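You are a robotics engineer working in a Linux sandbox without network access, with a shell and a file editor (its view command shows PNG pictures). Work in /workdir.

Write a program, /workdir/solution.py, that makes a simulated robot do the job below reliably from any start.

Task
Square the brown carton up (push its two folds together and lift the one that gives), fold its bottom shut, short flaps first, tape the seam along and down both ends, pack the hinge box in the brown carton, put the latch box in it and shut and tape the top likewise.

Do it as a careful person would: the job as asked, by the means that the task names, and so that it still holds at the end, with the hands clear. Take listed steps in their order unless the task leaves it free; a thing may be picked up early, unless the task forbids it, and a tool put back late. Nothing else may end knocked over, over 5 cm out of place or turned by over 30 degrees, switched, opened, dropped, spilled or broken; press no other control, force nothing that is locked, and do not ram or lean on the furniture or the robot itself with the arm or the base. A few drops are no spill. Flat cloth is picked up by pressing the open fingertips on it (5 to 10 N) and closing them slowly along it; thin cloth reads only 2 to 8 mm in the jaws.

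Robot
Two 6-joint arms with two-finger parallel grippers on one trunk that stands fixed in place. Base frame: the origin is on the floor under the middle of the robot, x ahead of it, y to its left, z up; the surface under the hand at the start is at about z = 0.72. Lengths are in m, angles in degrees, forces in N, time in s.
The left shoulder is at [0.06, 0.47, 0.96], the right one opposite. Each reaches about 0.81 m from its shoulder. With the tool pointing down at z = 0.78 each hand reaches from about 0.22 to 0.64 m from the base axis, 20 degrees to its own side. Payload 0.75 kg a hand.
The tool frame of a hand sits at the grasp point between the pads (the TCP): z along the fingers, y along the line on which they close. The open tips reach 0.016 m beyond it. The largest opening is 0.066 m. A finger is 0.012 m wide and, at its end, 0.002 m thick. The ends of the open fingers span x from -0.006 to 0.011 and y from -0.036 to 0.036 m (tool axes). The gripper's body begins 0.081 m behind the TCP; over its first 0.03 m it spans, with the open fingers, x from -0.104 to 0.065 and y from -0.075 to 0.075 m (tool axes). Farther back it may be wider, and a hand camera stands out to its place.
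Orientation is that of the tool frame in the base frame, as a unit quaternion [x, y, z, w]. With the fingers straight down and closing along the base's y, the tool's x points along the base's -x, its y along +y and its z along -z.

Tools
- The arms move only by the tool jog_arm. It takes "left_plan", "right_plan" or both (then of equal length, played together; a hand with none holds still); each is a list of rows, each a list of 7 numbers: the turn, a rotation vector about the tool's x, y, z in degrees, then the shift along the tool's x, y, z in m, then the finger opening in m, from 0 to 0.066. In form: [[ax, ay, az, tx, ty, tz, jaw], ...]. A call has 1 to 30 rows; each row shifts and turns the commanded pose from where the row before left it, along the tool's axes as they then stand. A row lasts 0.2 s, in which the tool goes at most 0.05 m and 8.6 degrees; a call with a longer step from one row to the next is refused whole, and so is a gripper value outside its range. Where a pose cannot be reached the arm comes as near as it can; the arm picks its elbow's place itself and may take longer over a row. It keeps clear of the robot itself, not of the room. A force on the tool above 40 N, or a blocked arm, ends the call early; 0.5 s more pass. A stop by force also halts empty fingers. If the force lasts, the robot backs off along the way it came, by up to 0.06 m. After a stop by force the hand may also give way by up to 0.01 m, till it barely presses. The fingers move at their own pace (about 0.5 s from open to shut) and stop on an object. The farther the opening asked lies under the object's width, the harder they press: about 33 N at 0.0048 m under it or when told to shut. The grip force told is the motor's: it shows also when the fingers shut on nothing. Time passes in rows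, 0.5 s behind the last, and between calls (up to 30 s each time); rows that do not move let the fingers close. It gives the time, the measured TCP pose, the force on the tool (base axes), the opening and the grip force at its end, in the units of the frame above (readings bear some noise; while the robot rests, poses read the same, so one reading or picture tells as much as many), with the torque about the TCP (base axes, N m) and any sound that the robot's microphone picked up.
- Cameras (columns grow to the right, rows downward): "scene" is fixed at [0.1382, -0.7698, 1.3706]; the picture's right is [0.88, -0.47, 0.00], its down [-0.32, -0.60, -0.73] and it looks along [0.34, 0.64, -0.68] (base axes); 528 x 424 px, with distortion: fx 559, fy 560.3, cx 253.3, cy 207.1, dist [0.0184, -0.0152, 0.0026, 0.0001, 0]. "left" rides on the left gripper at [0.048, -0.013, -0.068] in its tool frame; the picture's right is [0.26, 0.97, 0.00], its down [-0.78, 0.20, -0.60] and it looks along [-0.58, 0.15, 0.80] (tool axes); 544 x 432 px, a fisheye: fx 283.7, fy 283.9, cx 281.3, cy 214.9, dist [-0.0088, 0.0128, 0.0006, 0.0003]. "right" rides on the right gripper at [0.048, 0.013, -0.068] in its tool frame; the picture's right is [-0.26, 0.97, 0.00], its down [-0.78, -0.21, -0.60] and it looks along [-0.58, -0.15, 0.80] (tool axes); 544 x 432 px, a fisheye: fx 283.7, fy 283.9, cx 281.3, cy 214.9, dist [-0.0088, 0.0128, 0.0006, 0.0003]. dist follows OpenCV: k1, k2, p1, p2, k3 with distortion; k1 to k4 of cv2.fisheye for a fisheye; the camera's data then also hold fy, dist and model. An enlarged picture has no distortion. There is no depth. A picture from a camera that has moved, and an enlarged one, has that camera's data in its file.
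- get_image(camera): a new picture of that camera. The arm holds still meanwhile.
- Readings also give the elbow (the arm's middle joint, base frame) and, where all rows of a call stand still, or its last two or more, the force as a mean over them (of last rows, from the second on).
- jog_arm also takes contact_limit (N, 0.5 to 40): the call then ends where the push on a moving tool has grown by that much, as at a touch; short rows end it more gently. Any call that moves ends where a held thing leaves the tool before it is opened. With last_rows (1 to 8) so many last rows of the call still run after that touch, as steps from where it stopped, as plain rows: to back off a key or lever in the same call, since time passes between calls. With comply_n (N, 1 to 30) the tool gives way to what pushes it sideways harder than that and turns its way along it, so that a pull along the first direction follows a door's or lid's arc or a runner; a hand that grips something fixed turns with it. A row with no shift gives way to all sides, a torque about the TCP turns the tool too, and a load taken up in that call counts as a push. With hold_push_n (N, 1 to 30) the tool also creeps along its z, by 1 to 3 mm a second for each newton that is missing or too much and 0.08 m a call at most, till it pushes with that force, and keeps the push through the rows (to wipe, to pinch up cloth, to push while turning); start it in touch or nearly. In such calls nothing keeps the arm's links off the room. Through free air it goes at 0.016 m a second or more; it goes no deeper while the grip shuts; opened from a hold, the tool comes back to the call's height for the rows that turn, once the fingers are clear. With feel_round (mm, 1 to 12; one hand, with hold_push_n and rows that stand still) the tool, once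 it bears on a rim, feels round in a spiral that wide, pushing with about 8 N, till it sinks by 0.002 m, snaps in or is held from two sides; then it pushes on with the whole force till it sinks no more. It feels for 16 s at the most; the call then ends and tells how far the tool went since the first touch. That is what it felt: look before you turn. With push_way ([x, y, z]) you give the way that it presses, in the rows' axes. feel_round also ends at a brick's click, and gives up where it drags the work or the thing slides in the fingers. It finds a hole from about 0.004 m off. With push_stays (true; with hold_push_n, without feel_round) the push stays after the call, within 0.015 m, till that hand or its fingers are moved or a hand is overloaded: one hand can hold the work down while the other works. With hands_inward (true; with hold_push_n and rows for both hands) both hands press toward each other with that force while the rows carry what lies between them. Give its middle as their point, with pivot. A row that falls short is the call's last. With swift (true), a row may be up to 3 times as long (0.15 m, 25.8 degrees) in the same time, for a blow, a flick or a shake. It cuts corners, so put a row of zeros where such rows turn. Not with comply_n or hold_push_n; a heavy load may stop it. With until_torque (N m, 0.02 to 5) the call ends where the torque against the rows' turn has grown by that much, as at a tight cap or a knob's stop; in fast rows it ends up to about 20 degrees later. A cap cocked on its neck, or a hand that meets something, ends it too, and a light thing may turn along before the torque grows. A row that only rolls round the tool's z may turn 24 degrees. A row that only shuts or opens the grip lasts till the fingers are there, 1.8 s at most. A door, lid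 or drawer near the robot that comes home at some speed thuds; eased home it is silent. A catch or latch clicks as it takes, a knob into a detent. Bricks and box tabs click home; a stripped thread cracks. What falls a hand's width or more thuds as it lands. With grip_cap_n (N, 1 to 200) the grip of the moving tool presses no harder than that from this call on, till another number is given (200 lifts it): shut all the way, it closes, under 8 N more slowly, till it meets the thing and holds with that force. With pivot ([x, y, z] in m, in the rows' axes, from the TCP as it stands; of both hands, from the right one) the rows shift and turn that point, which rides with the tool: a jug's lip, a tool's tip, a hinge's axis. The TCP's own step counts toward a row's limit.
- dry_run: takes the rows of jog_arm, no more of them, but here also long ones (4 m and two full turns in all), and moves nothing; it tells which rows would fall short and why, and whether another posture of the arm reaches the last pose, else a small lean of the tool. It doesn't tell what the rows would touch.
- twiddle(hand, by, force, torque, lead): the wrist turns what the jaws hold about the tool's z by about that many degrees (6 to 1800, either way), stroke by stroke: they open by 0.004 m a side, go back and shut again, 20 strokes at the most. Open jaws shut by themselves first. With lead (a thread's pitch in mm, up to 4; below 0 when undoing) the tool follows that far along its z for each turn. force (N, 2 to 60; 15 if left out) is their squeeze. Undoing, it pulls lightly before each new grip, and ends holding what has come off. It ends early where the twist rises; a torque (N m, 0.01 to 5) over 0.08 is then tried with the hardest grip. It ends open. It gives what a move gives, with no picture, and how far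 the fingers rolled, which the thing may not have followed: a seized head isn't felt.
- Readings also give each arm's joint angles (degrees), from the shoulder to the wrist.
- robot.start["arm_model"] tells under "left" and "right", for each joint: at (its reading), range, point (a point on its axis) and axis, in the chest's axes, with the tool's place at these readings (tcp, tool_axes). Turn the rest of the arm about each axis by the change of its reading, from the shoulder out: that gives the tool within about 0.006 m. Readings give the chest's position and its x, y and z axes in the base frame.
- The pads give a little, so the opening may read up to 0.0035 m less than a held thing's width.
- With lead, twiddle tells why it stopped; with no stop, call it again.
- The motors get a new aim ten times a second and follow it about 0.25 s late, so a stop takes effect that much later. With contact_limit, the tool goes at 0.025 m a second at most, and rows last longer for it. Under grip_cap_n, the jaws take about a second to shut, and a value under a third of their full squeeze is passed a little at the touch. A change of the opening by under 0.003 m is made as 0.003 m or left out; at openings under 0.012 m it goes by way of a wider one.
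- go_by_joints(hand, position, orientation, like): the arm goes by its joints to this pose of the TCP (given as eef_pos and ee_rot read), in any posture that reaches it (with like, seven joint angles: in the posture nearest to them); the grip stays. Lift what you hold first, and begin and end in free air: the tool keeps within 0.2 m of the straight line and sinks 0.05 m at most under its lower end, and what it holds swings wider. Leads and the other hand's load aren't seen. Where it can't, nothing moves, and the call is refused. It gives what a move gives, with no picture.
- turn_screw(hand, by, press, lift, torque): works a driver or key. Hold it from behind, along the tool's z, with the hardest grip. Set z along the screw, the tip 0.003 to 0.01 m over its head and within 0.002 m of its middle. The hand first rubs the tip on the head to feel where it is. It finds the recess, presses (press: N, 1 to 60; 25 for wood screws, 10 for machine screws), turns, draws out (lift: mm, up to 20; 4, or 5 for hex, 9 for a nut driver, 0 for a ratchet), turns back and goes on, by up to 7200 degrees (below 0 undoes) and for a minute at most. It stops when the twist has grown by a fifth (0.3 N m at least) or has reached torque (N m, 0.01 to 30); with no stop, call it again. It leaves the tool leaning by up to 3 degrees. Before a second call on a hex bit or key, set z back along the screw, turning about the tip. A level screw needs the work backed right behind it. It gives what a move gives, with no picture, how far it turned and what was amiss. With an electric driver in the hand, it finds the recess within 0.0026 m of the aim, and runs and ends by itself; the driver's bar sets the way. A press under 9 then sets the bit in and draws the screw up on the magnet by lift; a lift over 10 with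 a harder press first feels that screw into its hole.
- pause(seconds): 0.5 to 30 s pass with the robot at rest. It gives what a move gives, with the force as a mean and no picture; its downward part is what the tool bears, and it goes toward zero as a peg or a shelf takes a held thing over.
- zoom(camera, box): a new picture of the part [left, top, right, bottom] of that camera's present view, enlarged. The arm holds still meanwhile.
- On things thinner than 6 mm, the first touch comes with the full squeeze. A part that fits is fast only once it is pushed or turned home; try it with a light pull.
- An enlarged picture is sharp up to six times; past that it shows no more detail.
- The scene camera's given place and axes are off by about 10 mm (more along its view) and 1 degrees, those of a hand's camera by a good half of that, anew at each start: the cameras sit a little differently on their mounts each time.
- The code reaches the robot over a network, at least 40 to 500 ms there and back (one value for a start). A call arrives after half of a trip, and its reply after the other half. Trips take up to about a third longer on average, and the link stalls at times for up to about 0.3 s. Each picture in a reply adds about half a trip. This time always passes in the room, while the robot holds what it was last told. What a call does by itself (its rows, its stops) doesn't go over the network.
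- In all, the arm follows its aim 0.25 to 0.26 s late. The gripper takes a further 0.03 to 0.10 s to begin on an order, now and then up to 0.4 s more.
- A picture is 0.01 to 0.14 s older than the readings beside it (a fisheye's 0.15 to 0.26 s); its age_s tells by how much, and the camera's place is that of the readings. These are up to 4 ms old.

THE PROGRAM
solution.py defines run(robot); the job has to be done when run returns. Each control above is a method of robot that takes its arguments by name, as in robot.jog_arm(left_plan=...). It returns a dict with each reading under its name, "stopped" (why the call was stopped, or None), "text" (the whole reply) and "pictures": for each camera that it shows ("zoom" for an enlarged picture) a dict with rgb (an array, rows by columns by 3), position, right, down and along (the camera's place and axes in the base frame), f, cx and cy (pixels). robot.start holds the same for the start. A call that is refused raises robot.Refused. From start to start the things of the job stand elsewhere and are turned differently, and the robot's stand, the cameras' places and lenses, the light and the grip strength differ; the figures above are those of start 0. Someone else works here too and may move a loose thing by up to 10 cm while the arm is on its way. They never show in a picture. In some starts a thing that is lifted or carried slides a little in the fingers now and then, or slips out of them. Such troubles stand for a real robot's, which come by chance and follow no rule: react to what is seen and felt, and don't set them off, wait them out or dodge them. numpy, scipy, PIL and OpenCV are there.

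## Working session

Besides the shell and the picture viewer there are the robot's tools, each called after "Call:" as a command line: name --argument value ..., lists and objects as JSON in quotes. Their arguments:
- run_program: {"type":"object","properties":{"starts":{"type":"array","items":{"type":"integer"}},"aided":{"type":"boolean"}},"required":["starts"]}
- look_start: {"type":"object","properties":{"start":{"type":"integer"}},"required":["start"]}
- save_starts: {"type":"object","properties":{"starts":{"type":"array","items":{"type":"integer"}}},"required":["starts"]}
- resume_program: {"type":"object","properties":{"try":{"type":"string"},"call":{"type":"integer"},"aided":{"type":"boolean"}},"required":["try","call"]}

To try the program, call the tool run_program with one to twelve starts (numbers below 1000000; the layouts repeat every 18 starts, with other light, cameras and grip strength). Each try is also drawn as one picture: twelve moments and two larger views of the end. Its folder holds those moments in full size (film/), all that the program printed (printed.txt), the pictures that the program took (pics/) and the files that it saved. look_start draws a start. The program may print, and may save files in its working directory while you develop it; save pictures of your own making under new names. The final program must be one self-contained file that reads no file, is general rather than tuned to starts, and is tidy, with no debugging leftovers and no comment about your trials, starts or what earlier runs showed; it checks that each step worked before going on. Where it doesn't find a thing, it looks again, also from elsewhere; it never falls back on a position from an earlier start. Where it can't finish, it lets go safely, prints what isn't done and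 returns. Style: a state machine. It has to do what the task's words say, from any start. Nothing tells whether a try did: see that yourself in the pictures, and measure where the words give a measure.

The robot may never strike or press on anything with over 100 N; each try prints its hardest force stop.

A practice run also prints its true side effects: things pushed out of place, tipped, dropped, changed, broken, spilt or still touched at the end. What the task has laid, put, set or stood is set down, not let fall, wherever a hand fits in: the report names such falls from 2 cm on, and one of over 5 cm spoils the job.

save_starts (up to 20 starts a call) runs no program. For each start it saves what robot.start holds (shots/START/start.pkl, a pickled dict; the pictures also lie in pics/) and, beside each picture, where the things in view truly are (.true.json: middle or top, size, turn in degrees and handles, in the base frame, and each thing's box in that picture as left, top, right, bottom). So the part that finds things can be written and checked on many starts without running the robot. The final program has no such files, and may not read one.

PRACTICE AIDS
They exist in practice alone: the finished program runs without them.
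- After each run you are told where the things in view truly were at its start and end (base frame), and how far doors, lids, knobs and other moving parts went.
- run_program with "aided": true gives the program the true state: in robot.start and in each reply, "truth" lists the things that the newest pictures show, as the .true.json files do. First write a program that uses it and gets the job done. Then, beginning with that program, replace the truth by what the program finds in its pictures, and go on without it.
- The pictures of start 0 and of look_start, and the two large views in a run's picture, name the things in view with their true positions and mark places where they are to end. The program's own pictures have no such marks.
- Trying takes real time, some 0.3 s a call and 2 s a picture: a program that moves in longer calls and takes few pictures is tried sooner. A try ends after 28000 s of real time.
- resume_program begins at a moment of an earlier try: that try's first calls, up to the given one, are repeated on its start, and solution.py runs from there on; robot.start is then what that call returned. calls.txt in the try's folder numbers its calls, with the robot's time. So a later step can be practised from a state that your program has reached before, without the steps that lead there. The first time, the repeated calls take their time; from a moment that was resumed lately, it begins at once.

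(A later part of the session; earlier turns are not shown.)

```bash
cd /workdir/fin; cat m3_view.py m4_shape.py m6_views.py m7_hands.py
```

```text
# ---------------------------------------------------------------- pictures

def told_pose(picture):
    u, _, v = np.linalg.svd(np.column_stack([picture['right'], picture['down'], picture['along']]))
    return pose(picture['position'], u @ v)


def pierced(origin, rays, solids):
    """How far along each ray it enters the nearest solid (infinity if none). A solid is six planes: n.p <= d."""
    rate = np.einsum('rk,spk->rsp', rays, solids[..., :3]) + 1e-12
    crossing = (solids[..., 3] - solids[..., :3] @ origin) / rate
    enter = np.where(rate < 0, crossing, 0).max(-1)
    leave = np.where(rate > 0, crossing, np.inf).min(-1)
    return np.where(enter < leave, enter, np.inf).min(-1)


def fingers(gap, margin=0.004):
    """The two fingers as solids in the tool frame."""
    return np.array([[[0, 0, 1, 0.016 + margin], [0, 0, -1, 0.09], [1, 0, 0.2, 0.014 + margin],
                      [-1, 0, 0.24, 0.01 + margin], [0, -s, 0, -gap / 2 + margin], [0, s, 0.5, gap / 2 + 0.011 + margin]]
                     for s in (1, -1)])


class View:
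    """A picture of a hand's fisheye camera, with the joint readings at which it was taken."""

    def __init__(self, hand, picture, reading, tool, mount, gap):
        self.hand, self.reading, self.tool, self.mount, self.gap = hand, reading, tool, mount, gap
        self.rgb = np.asarray(picture['rgb'])
        self.focal = np.array([picture['f'], picture['fy']])
        self.centre = np.array([picture['cx'], picture['cy']])
        self.bend = np.array(picture['dist'], float)
        self.layers = {}

    @property
    def pose(self):
        return self.tool @ self.mount

    def widening(self, angle):
        k, square = self.bend, angle * angle
        return 1 + square * (k[0] + square * (k[1] + square * (k[2] + square * k[3])))

    def pixels(self, points, camera=None):
        local = apply(inverse(self.pose if camera is None else camera), points)
        across = np.maximum(np.hypot(local[..., 0], local[..., 1]), 1e-9)
        angle = np.arctan2(across, local[..., 2])
        return local[..., :2] * (angle * self.widening(angle) / across)[..., None] * self.focal + self.centre

    def on_level(self, pixel, z):
        """Where the ray of a pixel meets a level plane."""
        plane = (np.asarray(pixel, float) - self.centre) / self.focal
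        angle = np.linalg.norm(plane) / self.widening(np.linalg.norm(plane))
        ray = self.pose[:3, :3] @ [*unit(plane) * math.sin(angle), math.cos(angle)]
        return self.pose[:3, 3] + ray * (z - self.pose[2, 3]) / min(ray[2], -1e-3)

    def shows(self, points):
        """Which points lie in the picture and are not behind the fingers."""
        pixels = self.pixels(points)
        inside = ((pixels > 4) & (pixels < np.array(self.rgb.shape[1::-1]) - 5)).all(-1)
        inside &= np.linalg.norm(pixels - self.centre, axis=-1) < 1.02 * self.focal[0]
        rays = apply(inverse(self.tool), points) - self.mount[:3, 3]
        return inside & (pierced(self.mount[:3, 3], rays, fingers(self.gap)) > 1)
# ---------------------------------------------------------------- shapes of the things
# A shape is a list of blocks, each a pose and three half sizes.

CARD = 0.0035
LONG, SHORT = 0.11, 0.075  # half the inner length and width of the carton
LONG_HINGE, SHORT_HINGE = 0.0455, 0.042  # from the middle of a wall to the hinges of its flaps
FLAP = 0.076
END = LONG + CARD  # the outer face of an end wall
FLAT, SQUARE = 2.0, 90.0  # the angle between two walls
UPRIGHT, FOLDED = (0, 0, 0, 0), (90, 90, 90, 90)


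def carton(frame, shear, upper=UPRIGHT, lower=UPRIGHT):
    """x runs along the seam, z through the tube. The flaps, at +x, -x, +y and -y, turn inward from 0."""
    across = np.array([-cos(shear), sin(shear), 0])
    length = np.array([1.0, 0, 0])
    walls = ((length * LONG, across, SHORT, SHORT_HINGE), (-length * LONG, -across, SHORT, SHORT_HINGE),
             (across * SHORT, -length, LONG, LONG_HINGE), (-across * SHORT, length, LONG, LONG_HINGE))
    blocks = []
    for (middle, along, half, hinge), *angles in zip(walls, upper, lower):
        inward = np.cross(UP, along)
        wall = frame @ pose(middle - inward * CARD / 2, np.column_stack([along, inward, UP]))
        blocks.append((wall, (half, CARD / 2, hinge)))
        for end, angle in zip((1, -1), angles):
            flap = wall @ pose([0, 0, end * hinge], rx(-end * angle)) @ pose([0, 0, end * FLAP / 2])
            blocks.append((flap, (half - 0.003, CARD / 2, FLAP / 2)))
    return blocks


def lying(values):
    """The carton on a long wall: x, y, heading, shear."""
    return carton(on_table(values) @ pose([0, 0, CARD + SHORT * sin(values[3])], rx(90)), values[3])


def flat(values):
    return lying([*values[:3], FLAT])


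ON_SIDE, ON_FLAPS, ON_BOTTOM = SHORT + CARD, LONG_HINGE + FLAP, LONG_HINGE + CARD / 2  # heights of the carton's middle


@dataclass(frozen=True)
class Carton:
    """The squared carton as it was seen, or as it is expected after a step. The angles are those of its upper flaps."""
    place: tuple
    height: float
    shear: float = SQUARE
    shorts: tuple = (0, 0)
    longs: tuple = (0, 0)
    shut: bool = False

    @property
    def mouth(self):
        return raised(on_table(self.place), self.height + SHORT_HINGE)

    @property
    def values(self):
        return np.array([*self.place, self.shear, *self.shorts, *self.longs], float)

    def shape(self, values):
        if self.height == ON_SIDE:
            return lying(values[:4])
        lower = UPRIGHT if self.height == ON_FLAPS else FOLDED
        return carton(raised(on_table(values), self.height), values[3], FOLDED if self.shut else values[4:], lower)


def gun_parts(frame):
    """The red parts of the tape gun, the hub of its roll and its handle. x runs from the handle to the roller."""
    hub = [(frame @ pose([0.0355, 0.009, 0.0255], rz(angle)), (0.036, 0.0072, 1e-4)) for angle in np.arange(8) * 22.5]
    return hub + [(frame @ pose([-0.0885, -0.017, 0.001]), (0.063, 0.0105, 0.014))]


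def gun_frame(place):
    return raised(on_table(place), 0.029)


@dataclass(frozen=True)
class Thing:
    """Something that lies on the table, and looks the same again when turned by its period."""
    name: str
    colour: str
    size: tuple
    period: int = 180

    def parts(self, frame):
        return gun_parts(frame) if self == GUN else [(frame @ pose(UP * self.size[2] / 2), np.array(self.size) / 2)]

    def shape(self, place):
        return self.parts(gun_frame(place) if self == GUN else on_table(place))


HINGE_BOX = Thing('hinge box', 'blue', (0.09, 0.048, 0.028))
LATCH_BOX = Thing('latch box', 'yellow', (0.115, 0.045, 0.034))
GUN = Thing('tape gun', 'red', (0.307, 0.125, 0.058), 360)


def solids_of(blocks):
    result = np.empty((len(blocks), 6, 4))
    for planes, (frame, half) in zip(result, blocks):
        planes[:, :3] = np.vstack([frame[:3, :3].T, -frame[:3, :3].T])
        planes[:, 3] = planes[:, :3] @ frame[:3, 3] + np.tile(half, 2)
    return result


@dataclass
class Outline:
    """Points on the edges of a shape, each fixed to one of its blocks."""
    block: np.ndarray
    local: np.ndarray
    outward: np.ndarray

    def __getitem__(self, chosen):
        return Outline(self.block[chosen], self.local[chosen], self.outward[chosen])

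    def points(self, blocks):
        frames = np.array([frame for frame, _ in blocks])[self.block]
        return np.einsum('nij,nj->ni', frames[:, :3, :3], self.local) + frames[:, :3, 3]


def rims(blocks, eye, spacing=0.007):
    """The outlines of the blocks, each taken by itself."""
    owner, local, outward = [], [], []
    for index, (frame, half) in enumerate(blocks):
        seen_from = apply(inverse(frame), eye)
        for k in range(3):
            count, i, j = int(2 * half[k] / spacing), (k + 1) % 3, (k + 2) % 3
            for a, b in ((1, 1), (1, -1), (-1, 1), (-1, -1)):
                if count and (a * seen_from[i] > half[i]) != (b * seen_from[j] > half[j]):
                    points = np.zeros((count, 3))
                    points[:, i], points[:, j] = a * half[i], b * half[j]
                    points[:, k] = ((np.arange(count) + 0.5) / count * 2 - 1) * half[k]
                    normal = np.zeros(3)
                    normal[i], normal[j] = points[0, j] - seen_from[j], seen_from[i] - points[0, i]
                    normal = frame[:3, :3] @ unit(normal) * np.sign(normal @ points[0])
                    owner += [index] * count
                    local.append(points)
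                    outward += [normal] * count
    return Outline(np.array(owner), np.vstack(local), np.array(outward))


def outline(blocks, eye, spacing=0.007):
    """The edges of a shape that stand against the background."""
    edges, solids = rims(blocks, eye, spacing), solids_of(blocks)
    for margin in (0.007, 0.0003):
        edges = edges[np.isinf(pierced(eye, edges.points(blocks) + edges.outward * margin - eye, solids))]
    return edges


# ---------------------------------------------------------------- where the hands go to look

REST = np.array([13.0, -8, 111, 0, 77, 13])
# Joint angles that differ widely and all show the middle of the table, so that each joint's offset shows by itself.
WIDE_TOUR = {'left': [(25, 45, 50, 40, 105, -30), (30, -25, 150, 95, 45, -25), (15, 35, 85, 75, 90, 90),
                      (75, 10, 95, -15, 30, 145), (75, 15, 120, -100, 35, -5)],
             'right': [(80, 40, 70, -40, 110, -15), (80, 35, 55, -20, 105, 95), (15, 20, 80, 20, 70, 150),
                       (15, -30, 145, 65, 40, 50), (0, 25, 85, 35, 100, -15)]}
CLOSE_TOUR = {'left': [(45, 40, 60, 0, 85, -40), (0, 15, 110, 65, 95, -65), (40, 40, 45, -5, 100, -140),
                       (70, 10, 125, -85, 30, -10), (80, 40, 65, -30, 60, 70), (45, -20, 140, 100, 20, 85),
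                       (-5, 25, 100, 70, 85, 50)],
              'right': [(10, -15, 145, 70, 65, -90), (-5, -40, 135, 40, 60, -95), (35, 40, 50, -5, 105, -125),
                        (70, 0, 140, -105, 40, -90), (75, 10, 115, -35, 50, 55), (60, 45, 45, 10, 90, 120),
                        (20, 40, 80, 65, 95, 70)]}
HAND_CORNERS = np.array([(x, y, z) for xs, ys, z in (((-0.006, 0.011), (-0.036, 0.036), 0.016),
                                                     ((-0.03, 0.02), (-0.075, 0.075), -0.081),
                                                     ((-0.104, 0.065), (-0.03, 0.03), -0.075),
                                                     ((-0.104, 0.035), (-0.03, 0.03), -0.13),
                                                     ((-0.04, 0.04), (-0.04, 0.04), -0.22)) for x in xs for y in ys])
STAND_FRONT, STAND_TOP = 0.168, 0.83  # the plate that carries the arms


def easy_joints(hand, target, longest=0.57):
    """Joint angles for a pose that is well within the arm's range and clear of its stand, or None."""
    if np.linalg.norm(stretch(hand, target)) > longest:
        return None
    q, corners = joints(hand, target), apply(target, HAND_CORNERS)
    in_range = (np.minimum(q - LIMITS[:, 0], LIMITS[:, 1] - q) > [12, 5, 12, 12, 12, 12]).all() and q[4] > 18
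    clear = ((corners[:, 0] > STAND_FRONT + 0.012) | (corners[:, 2] > STAND_TOP + 0.025)).all()
    return q if in_range and clear else None


def viewpoint(hand, mount, target, way, distance):
    """Joint angles at which the camera sees the target along that way, in the part of the picture above the fingers."""
    eye = np.asarray(target) - unit(way) * distance
    tools = [pose(eye, pointing(way, [0.6, 0.8, 0.01]) @ rz(roll) @ rx(-19)) @ inverse(mount) for roll in range(0, 360, 10)]
    choices = [q for q in (easy_joints(hand, tool) for tool in tools) if q is not None]
    if not choices:
        raise StepFailed(f'the {hand} camera cannot be brought to a viewpoint')
    return min(choices, key=lambda q: np.linalg.norm(q - REST))


# ---------------------------------------------------------------- how the hands stand to the things
# The carton's seam runs from the right hand (side -1) to the left (side +1). Its mouth lies between the short hinges.

ROLLER, ROLLER_RADIUS = (0.1415, -0.0505, 0), 0.012
TAPING_GRIP = at([-0.0282, -0.017, -0.0082], ry(-45) @ DOWN @ rz(180))
SLIDING_GRIP = at([-0.0475, -0.017, -0.012], DOWN)
HANDLE, GUN_WEIGHT = 0.022, 4.5
HOVER = 0.12


def leaning(side, lean, roll=0):
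    """The axes of a hand that reaches over the carton from its own side."""
    return ry(side * lean) @ rz(90 - 90 * side) @ DOWN @ rz(roll)


def touching(point, normal, axes):
    """The pose in which the edge of the shut fingertips touches a face at that point."""
    return at(point + np.abs(np.asarray(normal) @ axes) @ [0.0085, 0.002, 0] * np.asarray(normal), axes)


def on_flap(hinge, axes, angle, radius, gap, face=1):
    """The pose of a hand on a flap's outer (1) or inner (-1) face, and the way in which it pushes."""
    flap = hinge @ pose(axes=ry(-angle))
    normal = face * flap[:3, 0]
    return touching(apply(flap, [face * (CARD / 2 + gap), 0, radius]), normal, axes), -normal


def long_hinge(side, past_middle):
    return pose([-side * past_middle, -side * (SHORT + CARD / 2), LONG_HINGE - SHORT_HINGE], rz(-90 * side))


def folding_short(side, angle, gap=0.0, radius=0.056):
    lean = np.interp(angle, [0, 90, 120, 143], [40, 32, 24, 17])
    return on_flap(pose([side * (LONG + CARD / 2), 0, 0], rz(90 - 90 * side)), leaning(side, lean), angle, radius, gap)


def folding_long(side, angle, gap=0.0, radius=None):
    radius = radius or np.interp(angle, [0, 90], [0.062, 0.05])
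    return on_flap(long_hinge(side, 0.003), rx(side * np.interp(angle, [-10, 30], [0, 8])) @ leaning(side, 36, 14), angle, radius, gap)


def spreading_long(side, angle):
    return on_flap(long_hinge(side, 0.008), leaning(side, 30, -12), angle, 0.055, 0.0, -1)


def shoving(side, gap=0.0):
    return at([side * (END + gap + 0.002), 0, -0.022], leaning(side, 26, 90 * side))


def turning(side, tilt, axis, ends, gap=0.0):
    """Holding the carton by its end walls, tilted about an axis (y, z) and just touching the table with its lowest edge.

    The right hand's open tips turn it, the left hand's shut ones are its pivot. ends are the heights of its two ends.
    """
    edges = np.array([(0, y, z) for y in (-SHORT - CARD, SHORT + CARD) for z in ends]) @ rx(tilt).T
    point = rx(tilt) @ [side * (END + gap), *axis] - UP * edges[:, 2].min()
    if side > 0:
        return touching(point, [1, 0, 0], leaning(1, 42, 90))
    return touching(point, [-1, 0, 0], rx(tilt + 12) @ ry(14 * cos(tilt + 12)) @ pointing([1, 0, 0], [0, -1, 0]))


def rolling(x, z, rake):
    """The pose of the gun with its roller there in the plane of the seam, raked forward by that angle."""
    return at([x, 0.004, z], ry(rake) @ pointing([0, 1, 0], [-1, 0, 0]), ROLLER)


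def straddling(x, z):
    """Open fingertips that hold both long flaps down."""
    return touching([x, 0, z], UP, leaning(1, 42))


def beside_seam(z):
    """Shut fingertips that hold the carton from the far side, out of the gun's way."""
    return at([0.04, -0.056, z + 0.0056], rx(41) @ ry(18) @ rz(-90) @ DOWN)


def box_grip(box, axes, along=0.0):
    return at([along, 0, box.size[2] - 0.017], axes @ DOWN)


def carrying(box, start, ends, tilts=(0, 14, -14, 28, -28, 36, -36), along=0.0):
    """The left hand's poses for taking a box at a place and for setting it down in the handiest of some frames.

    Where it is hard to reach, the hand comes at it askew, and the box turns in line as the jaws shut.
    """
    choices = []
    for tilt in tilts:
        puts = [end @ box_grip(box, ry(-tilt), along) for end in ends]
        puts = [(put, q) for put, q in ((put, easy_joints('left', put)) for put in puts) if q is not None]
        for yaw, lean, flip in itertools.product((0, 10, -10, 20, -20), (0, 10, -10, 18, -18), (0, 180)):
            take = on_table(start) @ pose(axes=rz(flip)) @ box_grip(box, rz(yaw) @ rx(lean) @ ry(-tilt), along)
            first = easy_joints('left', take, 0.588)
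            if first is not None and easy_joints('left', backed(take, HOVER), 0.588) is not None:
                reach = max(np.linalg.norm(stretch('left', take)) - 0.55, 0)
                cost = abs(yaw) + 2 * abs(lean) + 0.4 * abs(tilt) + 400 * reach + 0.03 * np.abs(first - REST).sum()
                choices += [(cost + 0.03 * np.abs(first - last).sum() + 40 * apart(take, put)[0], take, put) for put, last in puts]
    if not choices:
        raise StepFailed(f'the {box.name} is out of reach')
    return min(choices, key=lambda choice: choice[0])[1:]
```

```bash
cd /workdir/fin; cat m5_fit.py
```

```text
# ---------------------------------------------------------------- fitting shapes to pictures

def ramp(value, low, high):
    return np.clip((value - low) / (high - low), 0, 1)


def layer(view, colour):
    """How much each pixel has of a colour, from 0 to 1. Grey things, the table above all, set the white balance."""
    if not view.layers:
        rgb = cv2.GaussianBlur(view.rgb.astype(np.float32), (0, 0), 0.7)
        grey = rgb[(rgb.min(2) > 35) & (rgb.max(2) < 220) & (rgb.min(2) > 0.72 * rgb.max(2))]
        r, g, b = np.moveaxis(rgb * (np.median(grey[:, 1:2] / grey, 0) if len(grey) else 1), 2, 0)

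        def over(one, other):
            return (one - other) / (one + other + 30)

        def filled(tint):
            return cv2.morphologyEx(tint, cv2.MORPH_CLOSE, cv2.getStructuringElement(cv2.MORPH_ELLIPSE, (7, 7)))

        card, blue, white = ramp(over(r, b), 0.06, 0.16), ramp(over(b, r), 0.1, 0.22), ramp(rgb.max(2), 175, 215)
        by_blue = cv2.dilate(blue, np.ones((31, 31)))
        view.layers = {'bright': (rgb[..., 0] + rgb[..., 1]) / 300,
                       'reddish': np.log(r + 25),
                       'bluish': np.log(b + 25),
                       'card': card,
                       'lit card': np.maximum(card, white),
                       'yellow': filled(np.maximum(card, white * (1 - by_blue))),
                       'blue': filled(np.maximum(blue, white * by_blue)),
                       'red': filled(ramp(over(r, g), 0.08, 0.2) * ramp(over(g, b), 0.13, 0.07)),
                       'orange': ramp(over(r, b), 0.36, 0.44) * ramp(over(r, g), 0.1, 0.15)}
    return view.layers[colour]


def lookup(image, pixels, order=1):
    return map_coordinates(image, [pixels[..., 1], pixels[..., 0]], order=order, prefilter=False)


@dataclass
class Match:
    """Where the points of an outline were found in a picture, and how many were looked for."""
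    edges: Outline
    pixels: np.ndarray
    normals: np.ndarray
    sought: int

    def misses(self, view, blocks):
        return ((view.pixels(self.edges.points(blocks)) - self.pixels) * self.normals).sum(1)


def match(view, blocks, colour, radius):
    """Looks across the outline, so many pixels to each side, for the place where the colour ends."""
    edges = outline(blocks, view.pose[:3, 3])
    edges = edges[view.shows(edges.points(blocks))]
    points = edges.points(blocks)
    pixels = view.pixels(points)
    normals = unit(view.pixels(points + edges.outward * 1e-3) - pixels)
    steps = np.arange(-radius - 2, radius + 2.1, 0.5)
    profile = lookup(layer(view, colour), pixels[:, None] + normals[:, None] * steps[:, None])
    drop, steps = profile[:, :-6] - profile[:, 6:], steps[3:-3]
    best = 1 + np.argmax((drop * (1 - 0.3 * np.abs(steps) / radius))[:, 1:-1], 1)
    before, peak, after = (drop[np.arange(len(best)), best + i] for i in (-1, 0, 1))
    along = steps[best] + 0.25 * np.clip((before - after) / np.minimum(before - 2 * peak + after, -1e-6), -1, 1)
    found = peak > 0.3
    return Match(edges[found], (pixels + normals * along[:, None])[found], normals[found], len(found))


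def solve(misses, values, expected, spread, tolerance):
    """One robust least-squares step; the values are drawn toward the expected ones as their spread allows."""
    now, step = misses(values), np.zeros(len(values))
    slope = np.column_stack([(misses(values + 1e-3 * nudge) - now) / 1e-3 for nudge in np.diag(spread)])
    for scale in tolerance * np.array([4, 2, 1, 1, 1]):
        weighted = slope.T / (1 + ((now + slope @ step) / scale) ** 2)
        step = -np.linalg.solve(weighted @ slope + np.eye(len(values)), weighted @ now + (values - expected) / spread)
    return values + step * spread


def agreement(view, blocks, colour, radius=2):
    """How many points of the outline lie on an edge in the picture, and how many are in view."""
    found = match(view, blocks, colour, radius)
    return np.array([(np.abs(found.misses(view, blocks)) < radius).sum(), found.sought])


def refine(shape, values, spread, views, colour, radii):
    values = expected = np.array(values, float)
    for radius in radii:
        matches = [match(view, shape(values), colour, radius) for view in views]

        def misses(trial):
            blocks = shape(trial)
            return np.concatenate([found.misses(view, blocks) for view, found in zip(views, matches)])

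        values = solve(misses, values, expected, np.array(spread), max(0.7, radius / 4))
    return values


def contrast(view, blocks, colour, margin, shifts=np.zeros((1, 3))):
    """For each shift of a shape: by how much more the colour shows just inside its outline than just outside."""
    edges = outline(blocks, view.pose[:3, 3])
    edges = edges[::max(1, len(edges.block) // 60)]
    points = edges.points(blocks) + shifts[:, None]
    inner, outer = (lookup(layer(view, colour), view.pixels(points + edges.outward * side), 0) for side in (-margin, margin))
    return (inner - outer).mean(1)


def search(shape, values, views, colour, reach, turn, margin):
    """The best place on a grid within that reach and turn of the given one, and its score."""
    radius = max(np.linalg.norm(frame[:2, 3] - values[:2]) + max(half) for frame, half in shape(values))
    steps = np.linspace(-reach, reach, 2 * math.ceil(reach / margin / 1.3) + 1)
    shifts = np.array([(x, y, 0) for x in steps for y in steps])
    best = (-1, values)
    for by in np.linspace(-turn, turn, 2 * math.ceil(math.radians(turn) * radius / margin / 1.3) + 1):
        trial = np.array(values, float)
        trial[2] += by
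        scores = np.mean([contrast(view, shape(trial), colour, margin, shifts) for view in views], 0)
        trial[:2] += shifts[scores.argmax(), :2]
        if scores.max() > best[0]:
            best = (scores.max(), trial)
    return best


def patches(view, colour, z, count=3):
    """Where the largest patches of a colour would lie at that height, if that is on the table."""
    _, _, sizes, middles = cv2.connectedComponentsWithStats((layer(view, colour) > 0.5).astype(np.uint8))
    points = [view.on_level(middles[1 + i], z) for i in np.argsort(-sizes[1:, 4]) if sizes[1 + i, 4] > 40]
    return [point[:2] for point in points if 0.1 < point[0] < 0.72 and abs(point[1]) < 0.85][:count]


def locate(thing, view, about=None):
    """The place of a thing, sought about a place or else all over the table; None unless the view shows most of it."""
    if about is not None:
        seeds, reach, turn = [about], 0.02, 15
    elif thing == GUN:
        seeds, reach, turn = [(*point, 0) for point in patches(view, 'red', TABLE + 0.05, 2)], 0.1, 180
    else:
        seeds, reach, turn = [(x, y, 0) for x in np.arange(0.22, 0.7, 0.14) for y in np.arange(-0.3, 0.5, 0.14)], 0.07, 90
    found = [search(thing.shape, seed, [view], thing.colour, reach, turn, 0.009) for seed in seeds]
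    for _, place in sorted(found, key=lambda one: -one[0])[:3]:
        _, place = search(thing.shape, place, [view], thing.colour, 0.01, 10, 0.004)
        place = refine(thing.shape, place, [0.02, 0.02, 10], [view], thing.colour, (8, 5, 3))
        blocks = thing.shape(place)
        on_edge, in_view = agreement(view, blocks, thing.colour, 3 if about is None else 5)
        if on_edge > 0.65 * in_view and in_view > (0.85 if about is None else 0.5) * len(outline(blocks, view.pose[:3, 3]).block):
            return place
    return None


def locate_held(thing, view, grip):
    """The hand's pose in the frame of the thing that it holds, which may have slid or turned between the pads."""
    def shape(values):
        return thing.parts(view.tool @ pose([values[0], 0, values[1]], ry(values[2])) @ inverse(grip))

    slides = np.array([(x, 0, z) for x in np.linspace(-0.018, 0.018, 13) for z in np.linspace(-0.009, 0.018, 10)])
    turns = np.arange(-21, 22, 3)
    scores = np.array([contrast(view, shape([0, 0, turn]), thing.colour, 0.003, slides @ view.tool[:3, :3].T) for turn in turns])
    scores -= 0.002 * np.abs(turns)[:, None] + 3 * np.linalg.norm(slides, axis=1)
    turn, slide = np.unravel_index(scores.argmax(), scores.shape)
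    values = refine(shape, [*slides[slide, ::2], turns[turn]], [0.01, 0.01, 5], [view], thing.colour, (16, 10, 6))
    on_edge, in_view = agreement(view, shape(values), thing.colour, 7)
    if on_edge <= 0.5 * in_view:
        raise StepFailed(f'the {thing.name} does not sit in the jaws as it should')
    return grip @ inverse(pose([values[0], 0, values[1]], ry(values[2])))


def confirm(view, blocks, colour, name):
    """Makes sure that a thing is still where it was seen."""
    on_edge, in_view = agreement(view, blocks, colour, 9)
    if on_edge < 0.5 * in_view:
        raise StepFailed(f'the {name} is not where it was')


def locate_flat(view, expected):
    score, place = rough_flat(view)
    if score < 0.35:
        raise StepFailed('the flat carton is not in view')
    place[2] = expected[2] + wrap(place[2] - expected[2], 180)
    return refine(flat_faces, place, [0.02, 0.02, 10], [view], 'bright', (8, 5, 3))


def sharpness(view, edges, blocks):
    """For each edge point in view, from 0 to 1: how much the picture changes across it, with card on its inner side."""
    edges = edges[view.shows(edges.points(blocks))]
    points = edges.points(blocks)
    pixels = view.pixels(points)
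    normals = unit(view.pixels(points + edges.outward * 1e-3) - pixels)
    across = pixels[:, None] + normals[:, None] * np.arange(-3, 2.1)[:, None]
    change = np.max([np.ptp(lookup(layer(view, tone), across), axis=1) for tone in ('reddish', 'bluish')], 0)
    return ramp(change, 0.06, 0.25) * ramp(lookup(layer(view, 'lit card'), pixels - 5 * normals), 0, 0.5)


def flap_evidence(view, blocks, index):
    """How well the three free edges of one of the carton's upper flaps show. Seen edge on, a flap tells nothing."""
    flap, eye = blocks[index:index + 1], view.pose[:3, 3]
    facing = abs(unit(apply(inverse(flap[0][0]), eye))[1])
    edges = rims(flap, eye)
    edges = edges[edges.local[:, 2] > 0.008 - FLAP / 2]
    edges = edges[pierced(eye, edges.points(flap) + edges.outward * 5e-4 - eye, solids_of(blocks)) > 0.99]
    return (sharpness(view, edges, flap) - 0.55).sum() * ramp(facing, 0.08, 0.2)


def fit_carton(views, guess, reach, turn):
    """Fits the carton in one stance. Returns how sharply its outline shows, from 0 to 1, and the carton."""
    values, spread = guess.values, [0.02, 0.02, 10, 10]
    for reach, turn, margin in ((reach, turn, 0.016), (0.012, 5, 0.006)):
        _, values = search(guess.shape, values, views, 'card', reach, turn, margin)
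    values = refine(guess.shape, values, spread + [10] * 4, views, 'card', (12, 8, 5, 3))
    if guess.height != ON_SIDE and not guess.shut:
        for flap in (2, 3, 0, 1):
            def evidence(angle):
                blocks = guess.shape([*values[:4 + flap], angle, *values[5 + flap:]])
                return sum(flap_evidence(view, blocks, 3 * flap + 1) for view in views) - 0.05 * abs(angle - guess.values[4 + flap])

            values[4 + flap] = max(range(-60, 91, 3), key=evidence)
        values = refine(guess.shape, values, spread + [1] * 4, views, 'card', (6, 3))
    blocks = guess.shape(values)
    quality = np.concatenate([sharpness(view, outline(blocks, view.pose[:3, 3]), blocks) for view in views]).mean()
    return quality, replace(guess, place=tuple(values[:3]), shear=values[3], shorts=tuple(values[4:6]), longs=tuple(values[6:]))


def locate_carton(views, guesses):
    """The carton as it stands, if it fits one of the guesses, at its place or up to a hand's width away."""
    for reach, turn in ((0.03, 10), (0.13, 60)):
        best = (0.8, None)
        for guess in guesses:
            best = max(best, fit_carton(views, guess, reach, turn), key=lambda one: one[0])
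            if best[0] > 0.92:
                break
        if best[0] > 0.86 or reach > 0.1:
            return best[1]


def tape_tints(views, mouth):
    """By how much the seam, and the left and right ends below it, are yellower than the card beside them."""
    def band(view, x, z):
        points = apply(mouth, [(x, y, z) for y in (-0.007, 0.007, -0.045, 0.045)])
        pixels, shown = view.pixels(points), view.shows(points)
        tints = lookup(layer(view, 'reddish'), pixels) - lookup(layer(view, 'bluish'), pixels)
        return tints[:2].min() - tints[2:][shown[2:]].min() if shown[:2].all() and shown[2:].any() else -1

    seam = min(max(band(view, x, 0.005) for view in views) for x in np.linspace(-0.095, 0.095, 9))
    return seam, *(min(band(view, side * END, z) for z in (-0.012, -0.028)) for view, side in zip(views, SIDE.values()))


# ---------------------------------------------------------------- finding the arms' offsets

def flat_faces(values):
    """The faces of the flat carton that look up; its cut edges are too dark to count."""
    return [(frame @ pose([0, np.sign(frame[2, 1]) * half[1], 0]), (half[0], 1e-5, half[2])) for frame, half in flat(values)]


def slot_darkness(views, place):
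    """The slots between the flaps lie off the middle, and so tell the flat carton's two ends apart."""
    along = np.array([(LONG - SHORT, side * y, 0.0115) for side in (1, -1) for y in np.arange(0.055, 0.115, 0.01)])
    points = apply(on_table(place), along[:, None] + np.arange(-0.008, 0.0081, 0.002)[:, None] * [1, 0, 0])
    dips = [np.ptp(lookup(layer(view, 'bright'), view.pixels(points[view.shows(points[:, 4])])), axis=1) for view in views]
    return np.concatenate(dips).sum()


def rough_flat(view):
    """A score and a place for the flat carton from a single view."""
    for seed in patches(view, 'card', TABLE + 0.01, 1):
        _, place = search(flat_faces, (*seed, 90), [view], 'card', 0.14, 90, 0.02)
        return search(flat_faces, place, [view], 'card', 0.02, 6, 0.008)
    return 0, None


class Calibration:
    """Each arm's joint offsets and the small errors of its stand and its camera, found from views of the flat carton."""

    # For each hand: six offsets, the camera's shift and turn, the stand's shift and tilt. Last: how far light bleeds.
    SPREAD = [2, 2, 2, 3, 3, 3, 0.004, 0.004, 0.004, 0.5, 0.5, 0.5, 0.002, 0.002, 0.003, 0.4, 0.4] * 2 + [0.5]

    def __init__(self, mounts):
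        self.mounts = dict(mounts)
        self.values = np.zeros(len(self.SPREAD))
        self.rounds = []

    def errors(self, hand, values):
        """The joint offsets, the stand's true pose and the camera's true mount."""
        own = values[:34].reshape(2, 17)[list(SIDE).index(hand)]
        stand = pose(shoulder(hand) + own[12:15], turned([*own[15:], 0])) @ pose(-shoulder(hand))
        return own[:6], stand, self.mounts[hand] @ pose(own[6:9], turned(own[9:12]))

    def correct(self, views, values):
        errors = {hand: self.errors(hand, values) for hand in SIDE}
        for view in views:
            offset, stand, view.mount = errors[view.hand]
            view.tool = stand @ forward(view.hand, view.reading + offset)

    def improve(self, rounds, values, tolerance):
        def misses(trial):
            result = []
            for (views, matches), place in zip(rounds, trial[35:].reshape(-1, 3)):
                self.correct(views, trial)
                blocks = flat_faces(place)
                result += [found.misses(view, blocks) + trial[34] for view, found in zip(views, matches)]
            return np.concatenate(result)

        expected = np.concatenate([np.zeros(35), values[35:]])
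        values = solve(misses, values, expected, np.array(self.SPREAD + [0.1, 0.1, 30] * len(rounds)), tolerance)
        self.correct(rounds[-1][0], values)
        return values

    def add(self, views):
        """Takes in views of the flat carton lying in one place, and returns that place."""
        rough = [rough_flat(view) for view in views]
        places = [place for score, place in rough if score > 0.35]
        if len(places) < len(views) / 2:
            raise StepFailed('the flat carton is not in view')
        place = min(places, key=lambda one: sum(math.dist(one[:2], other[:2]) + abs(wrap(one[2] - other[2], 180)) / 300
                                                for other in places))
        guesses = [[*own[:2], place[2] + wrap(own[2] - place[2], 180)] if score > 0.35 else place for score, own in rough]
        matches = [match(view, flat_faces(guess), 'bright', 10) for view, guess in zip(views, guesses)]
        values = np.concatenate([self.values, place])
        for tolerance in (10, 4):
            values = self.improve([*self.rounds, (views, matches)], values, tolerance)
        for radius in (14, 8, 4, 3, 2):
            if radius == 3 and slot_darkness(views, values[-3:] + [0, 0, 180]) > slot_darkness(views, values[-3:]):
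                values[-1] += 180
            matches = [match(view, flat_faces(values[-3:]), 'bright', radius) for view in views]
            values = self.improve([*self.rounds, (views, matches)], values, max(0.6, radius / 4))
        counts = np.array([agreement(view, flat_faces(values[-3:]), 'bright') for view in views])
        if (counts[:, 0] < 0.5 * counts[:, 1]).any():
            raise StepFailed('the views of the flat carton do not agree')
        self.values = values
        self.rounds.append((views, matches))
        return np.array([*values[-3:-1], wrap(values[-1])])
```

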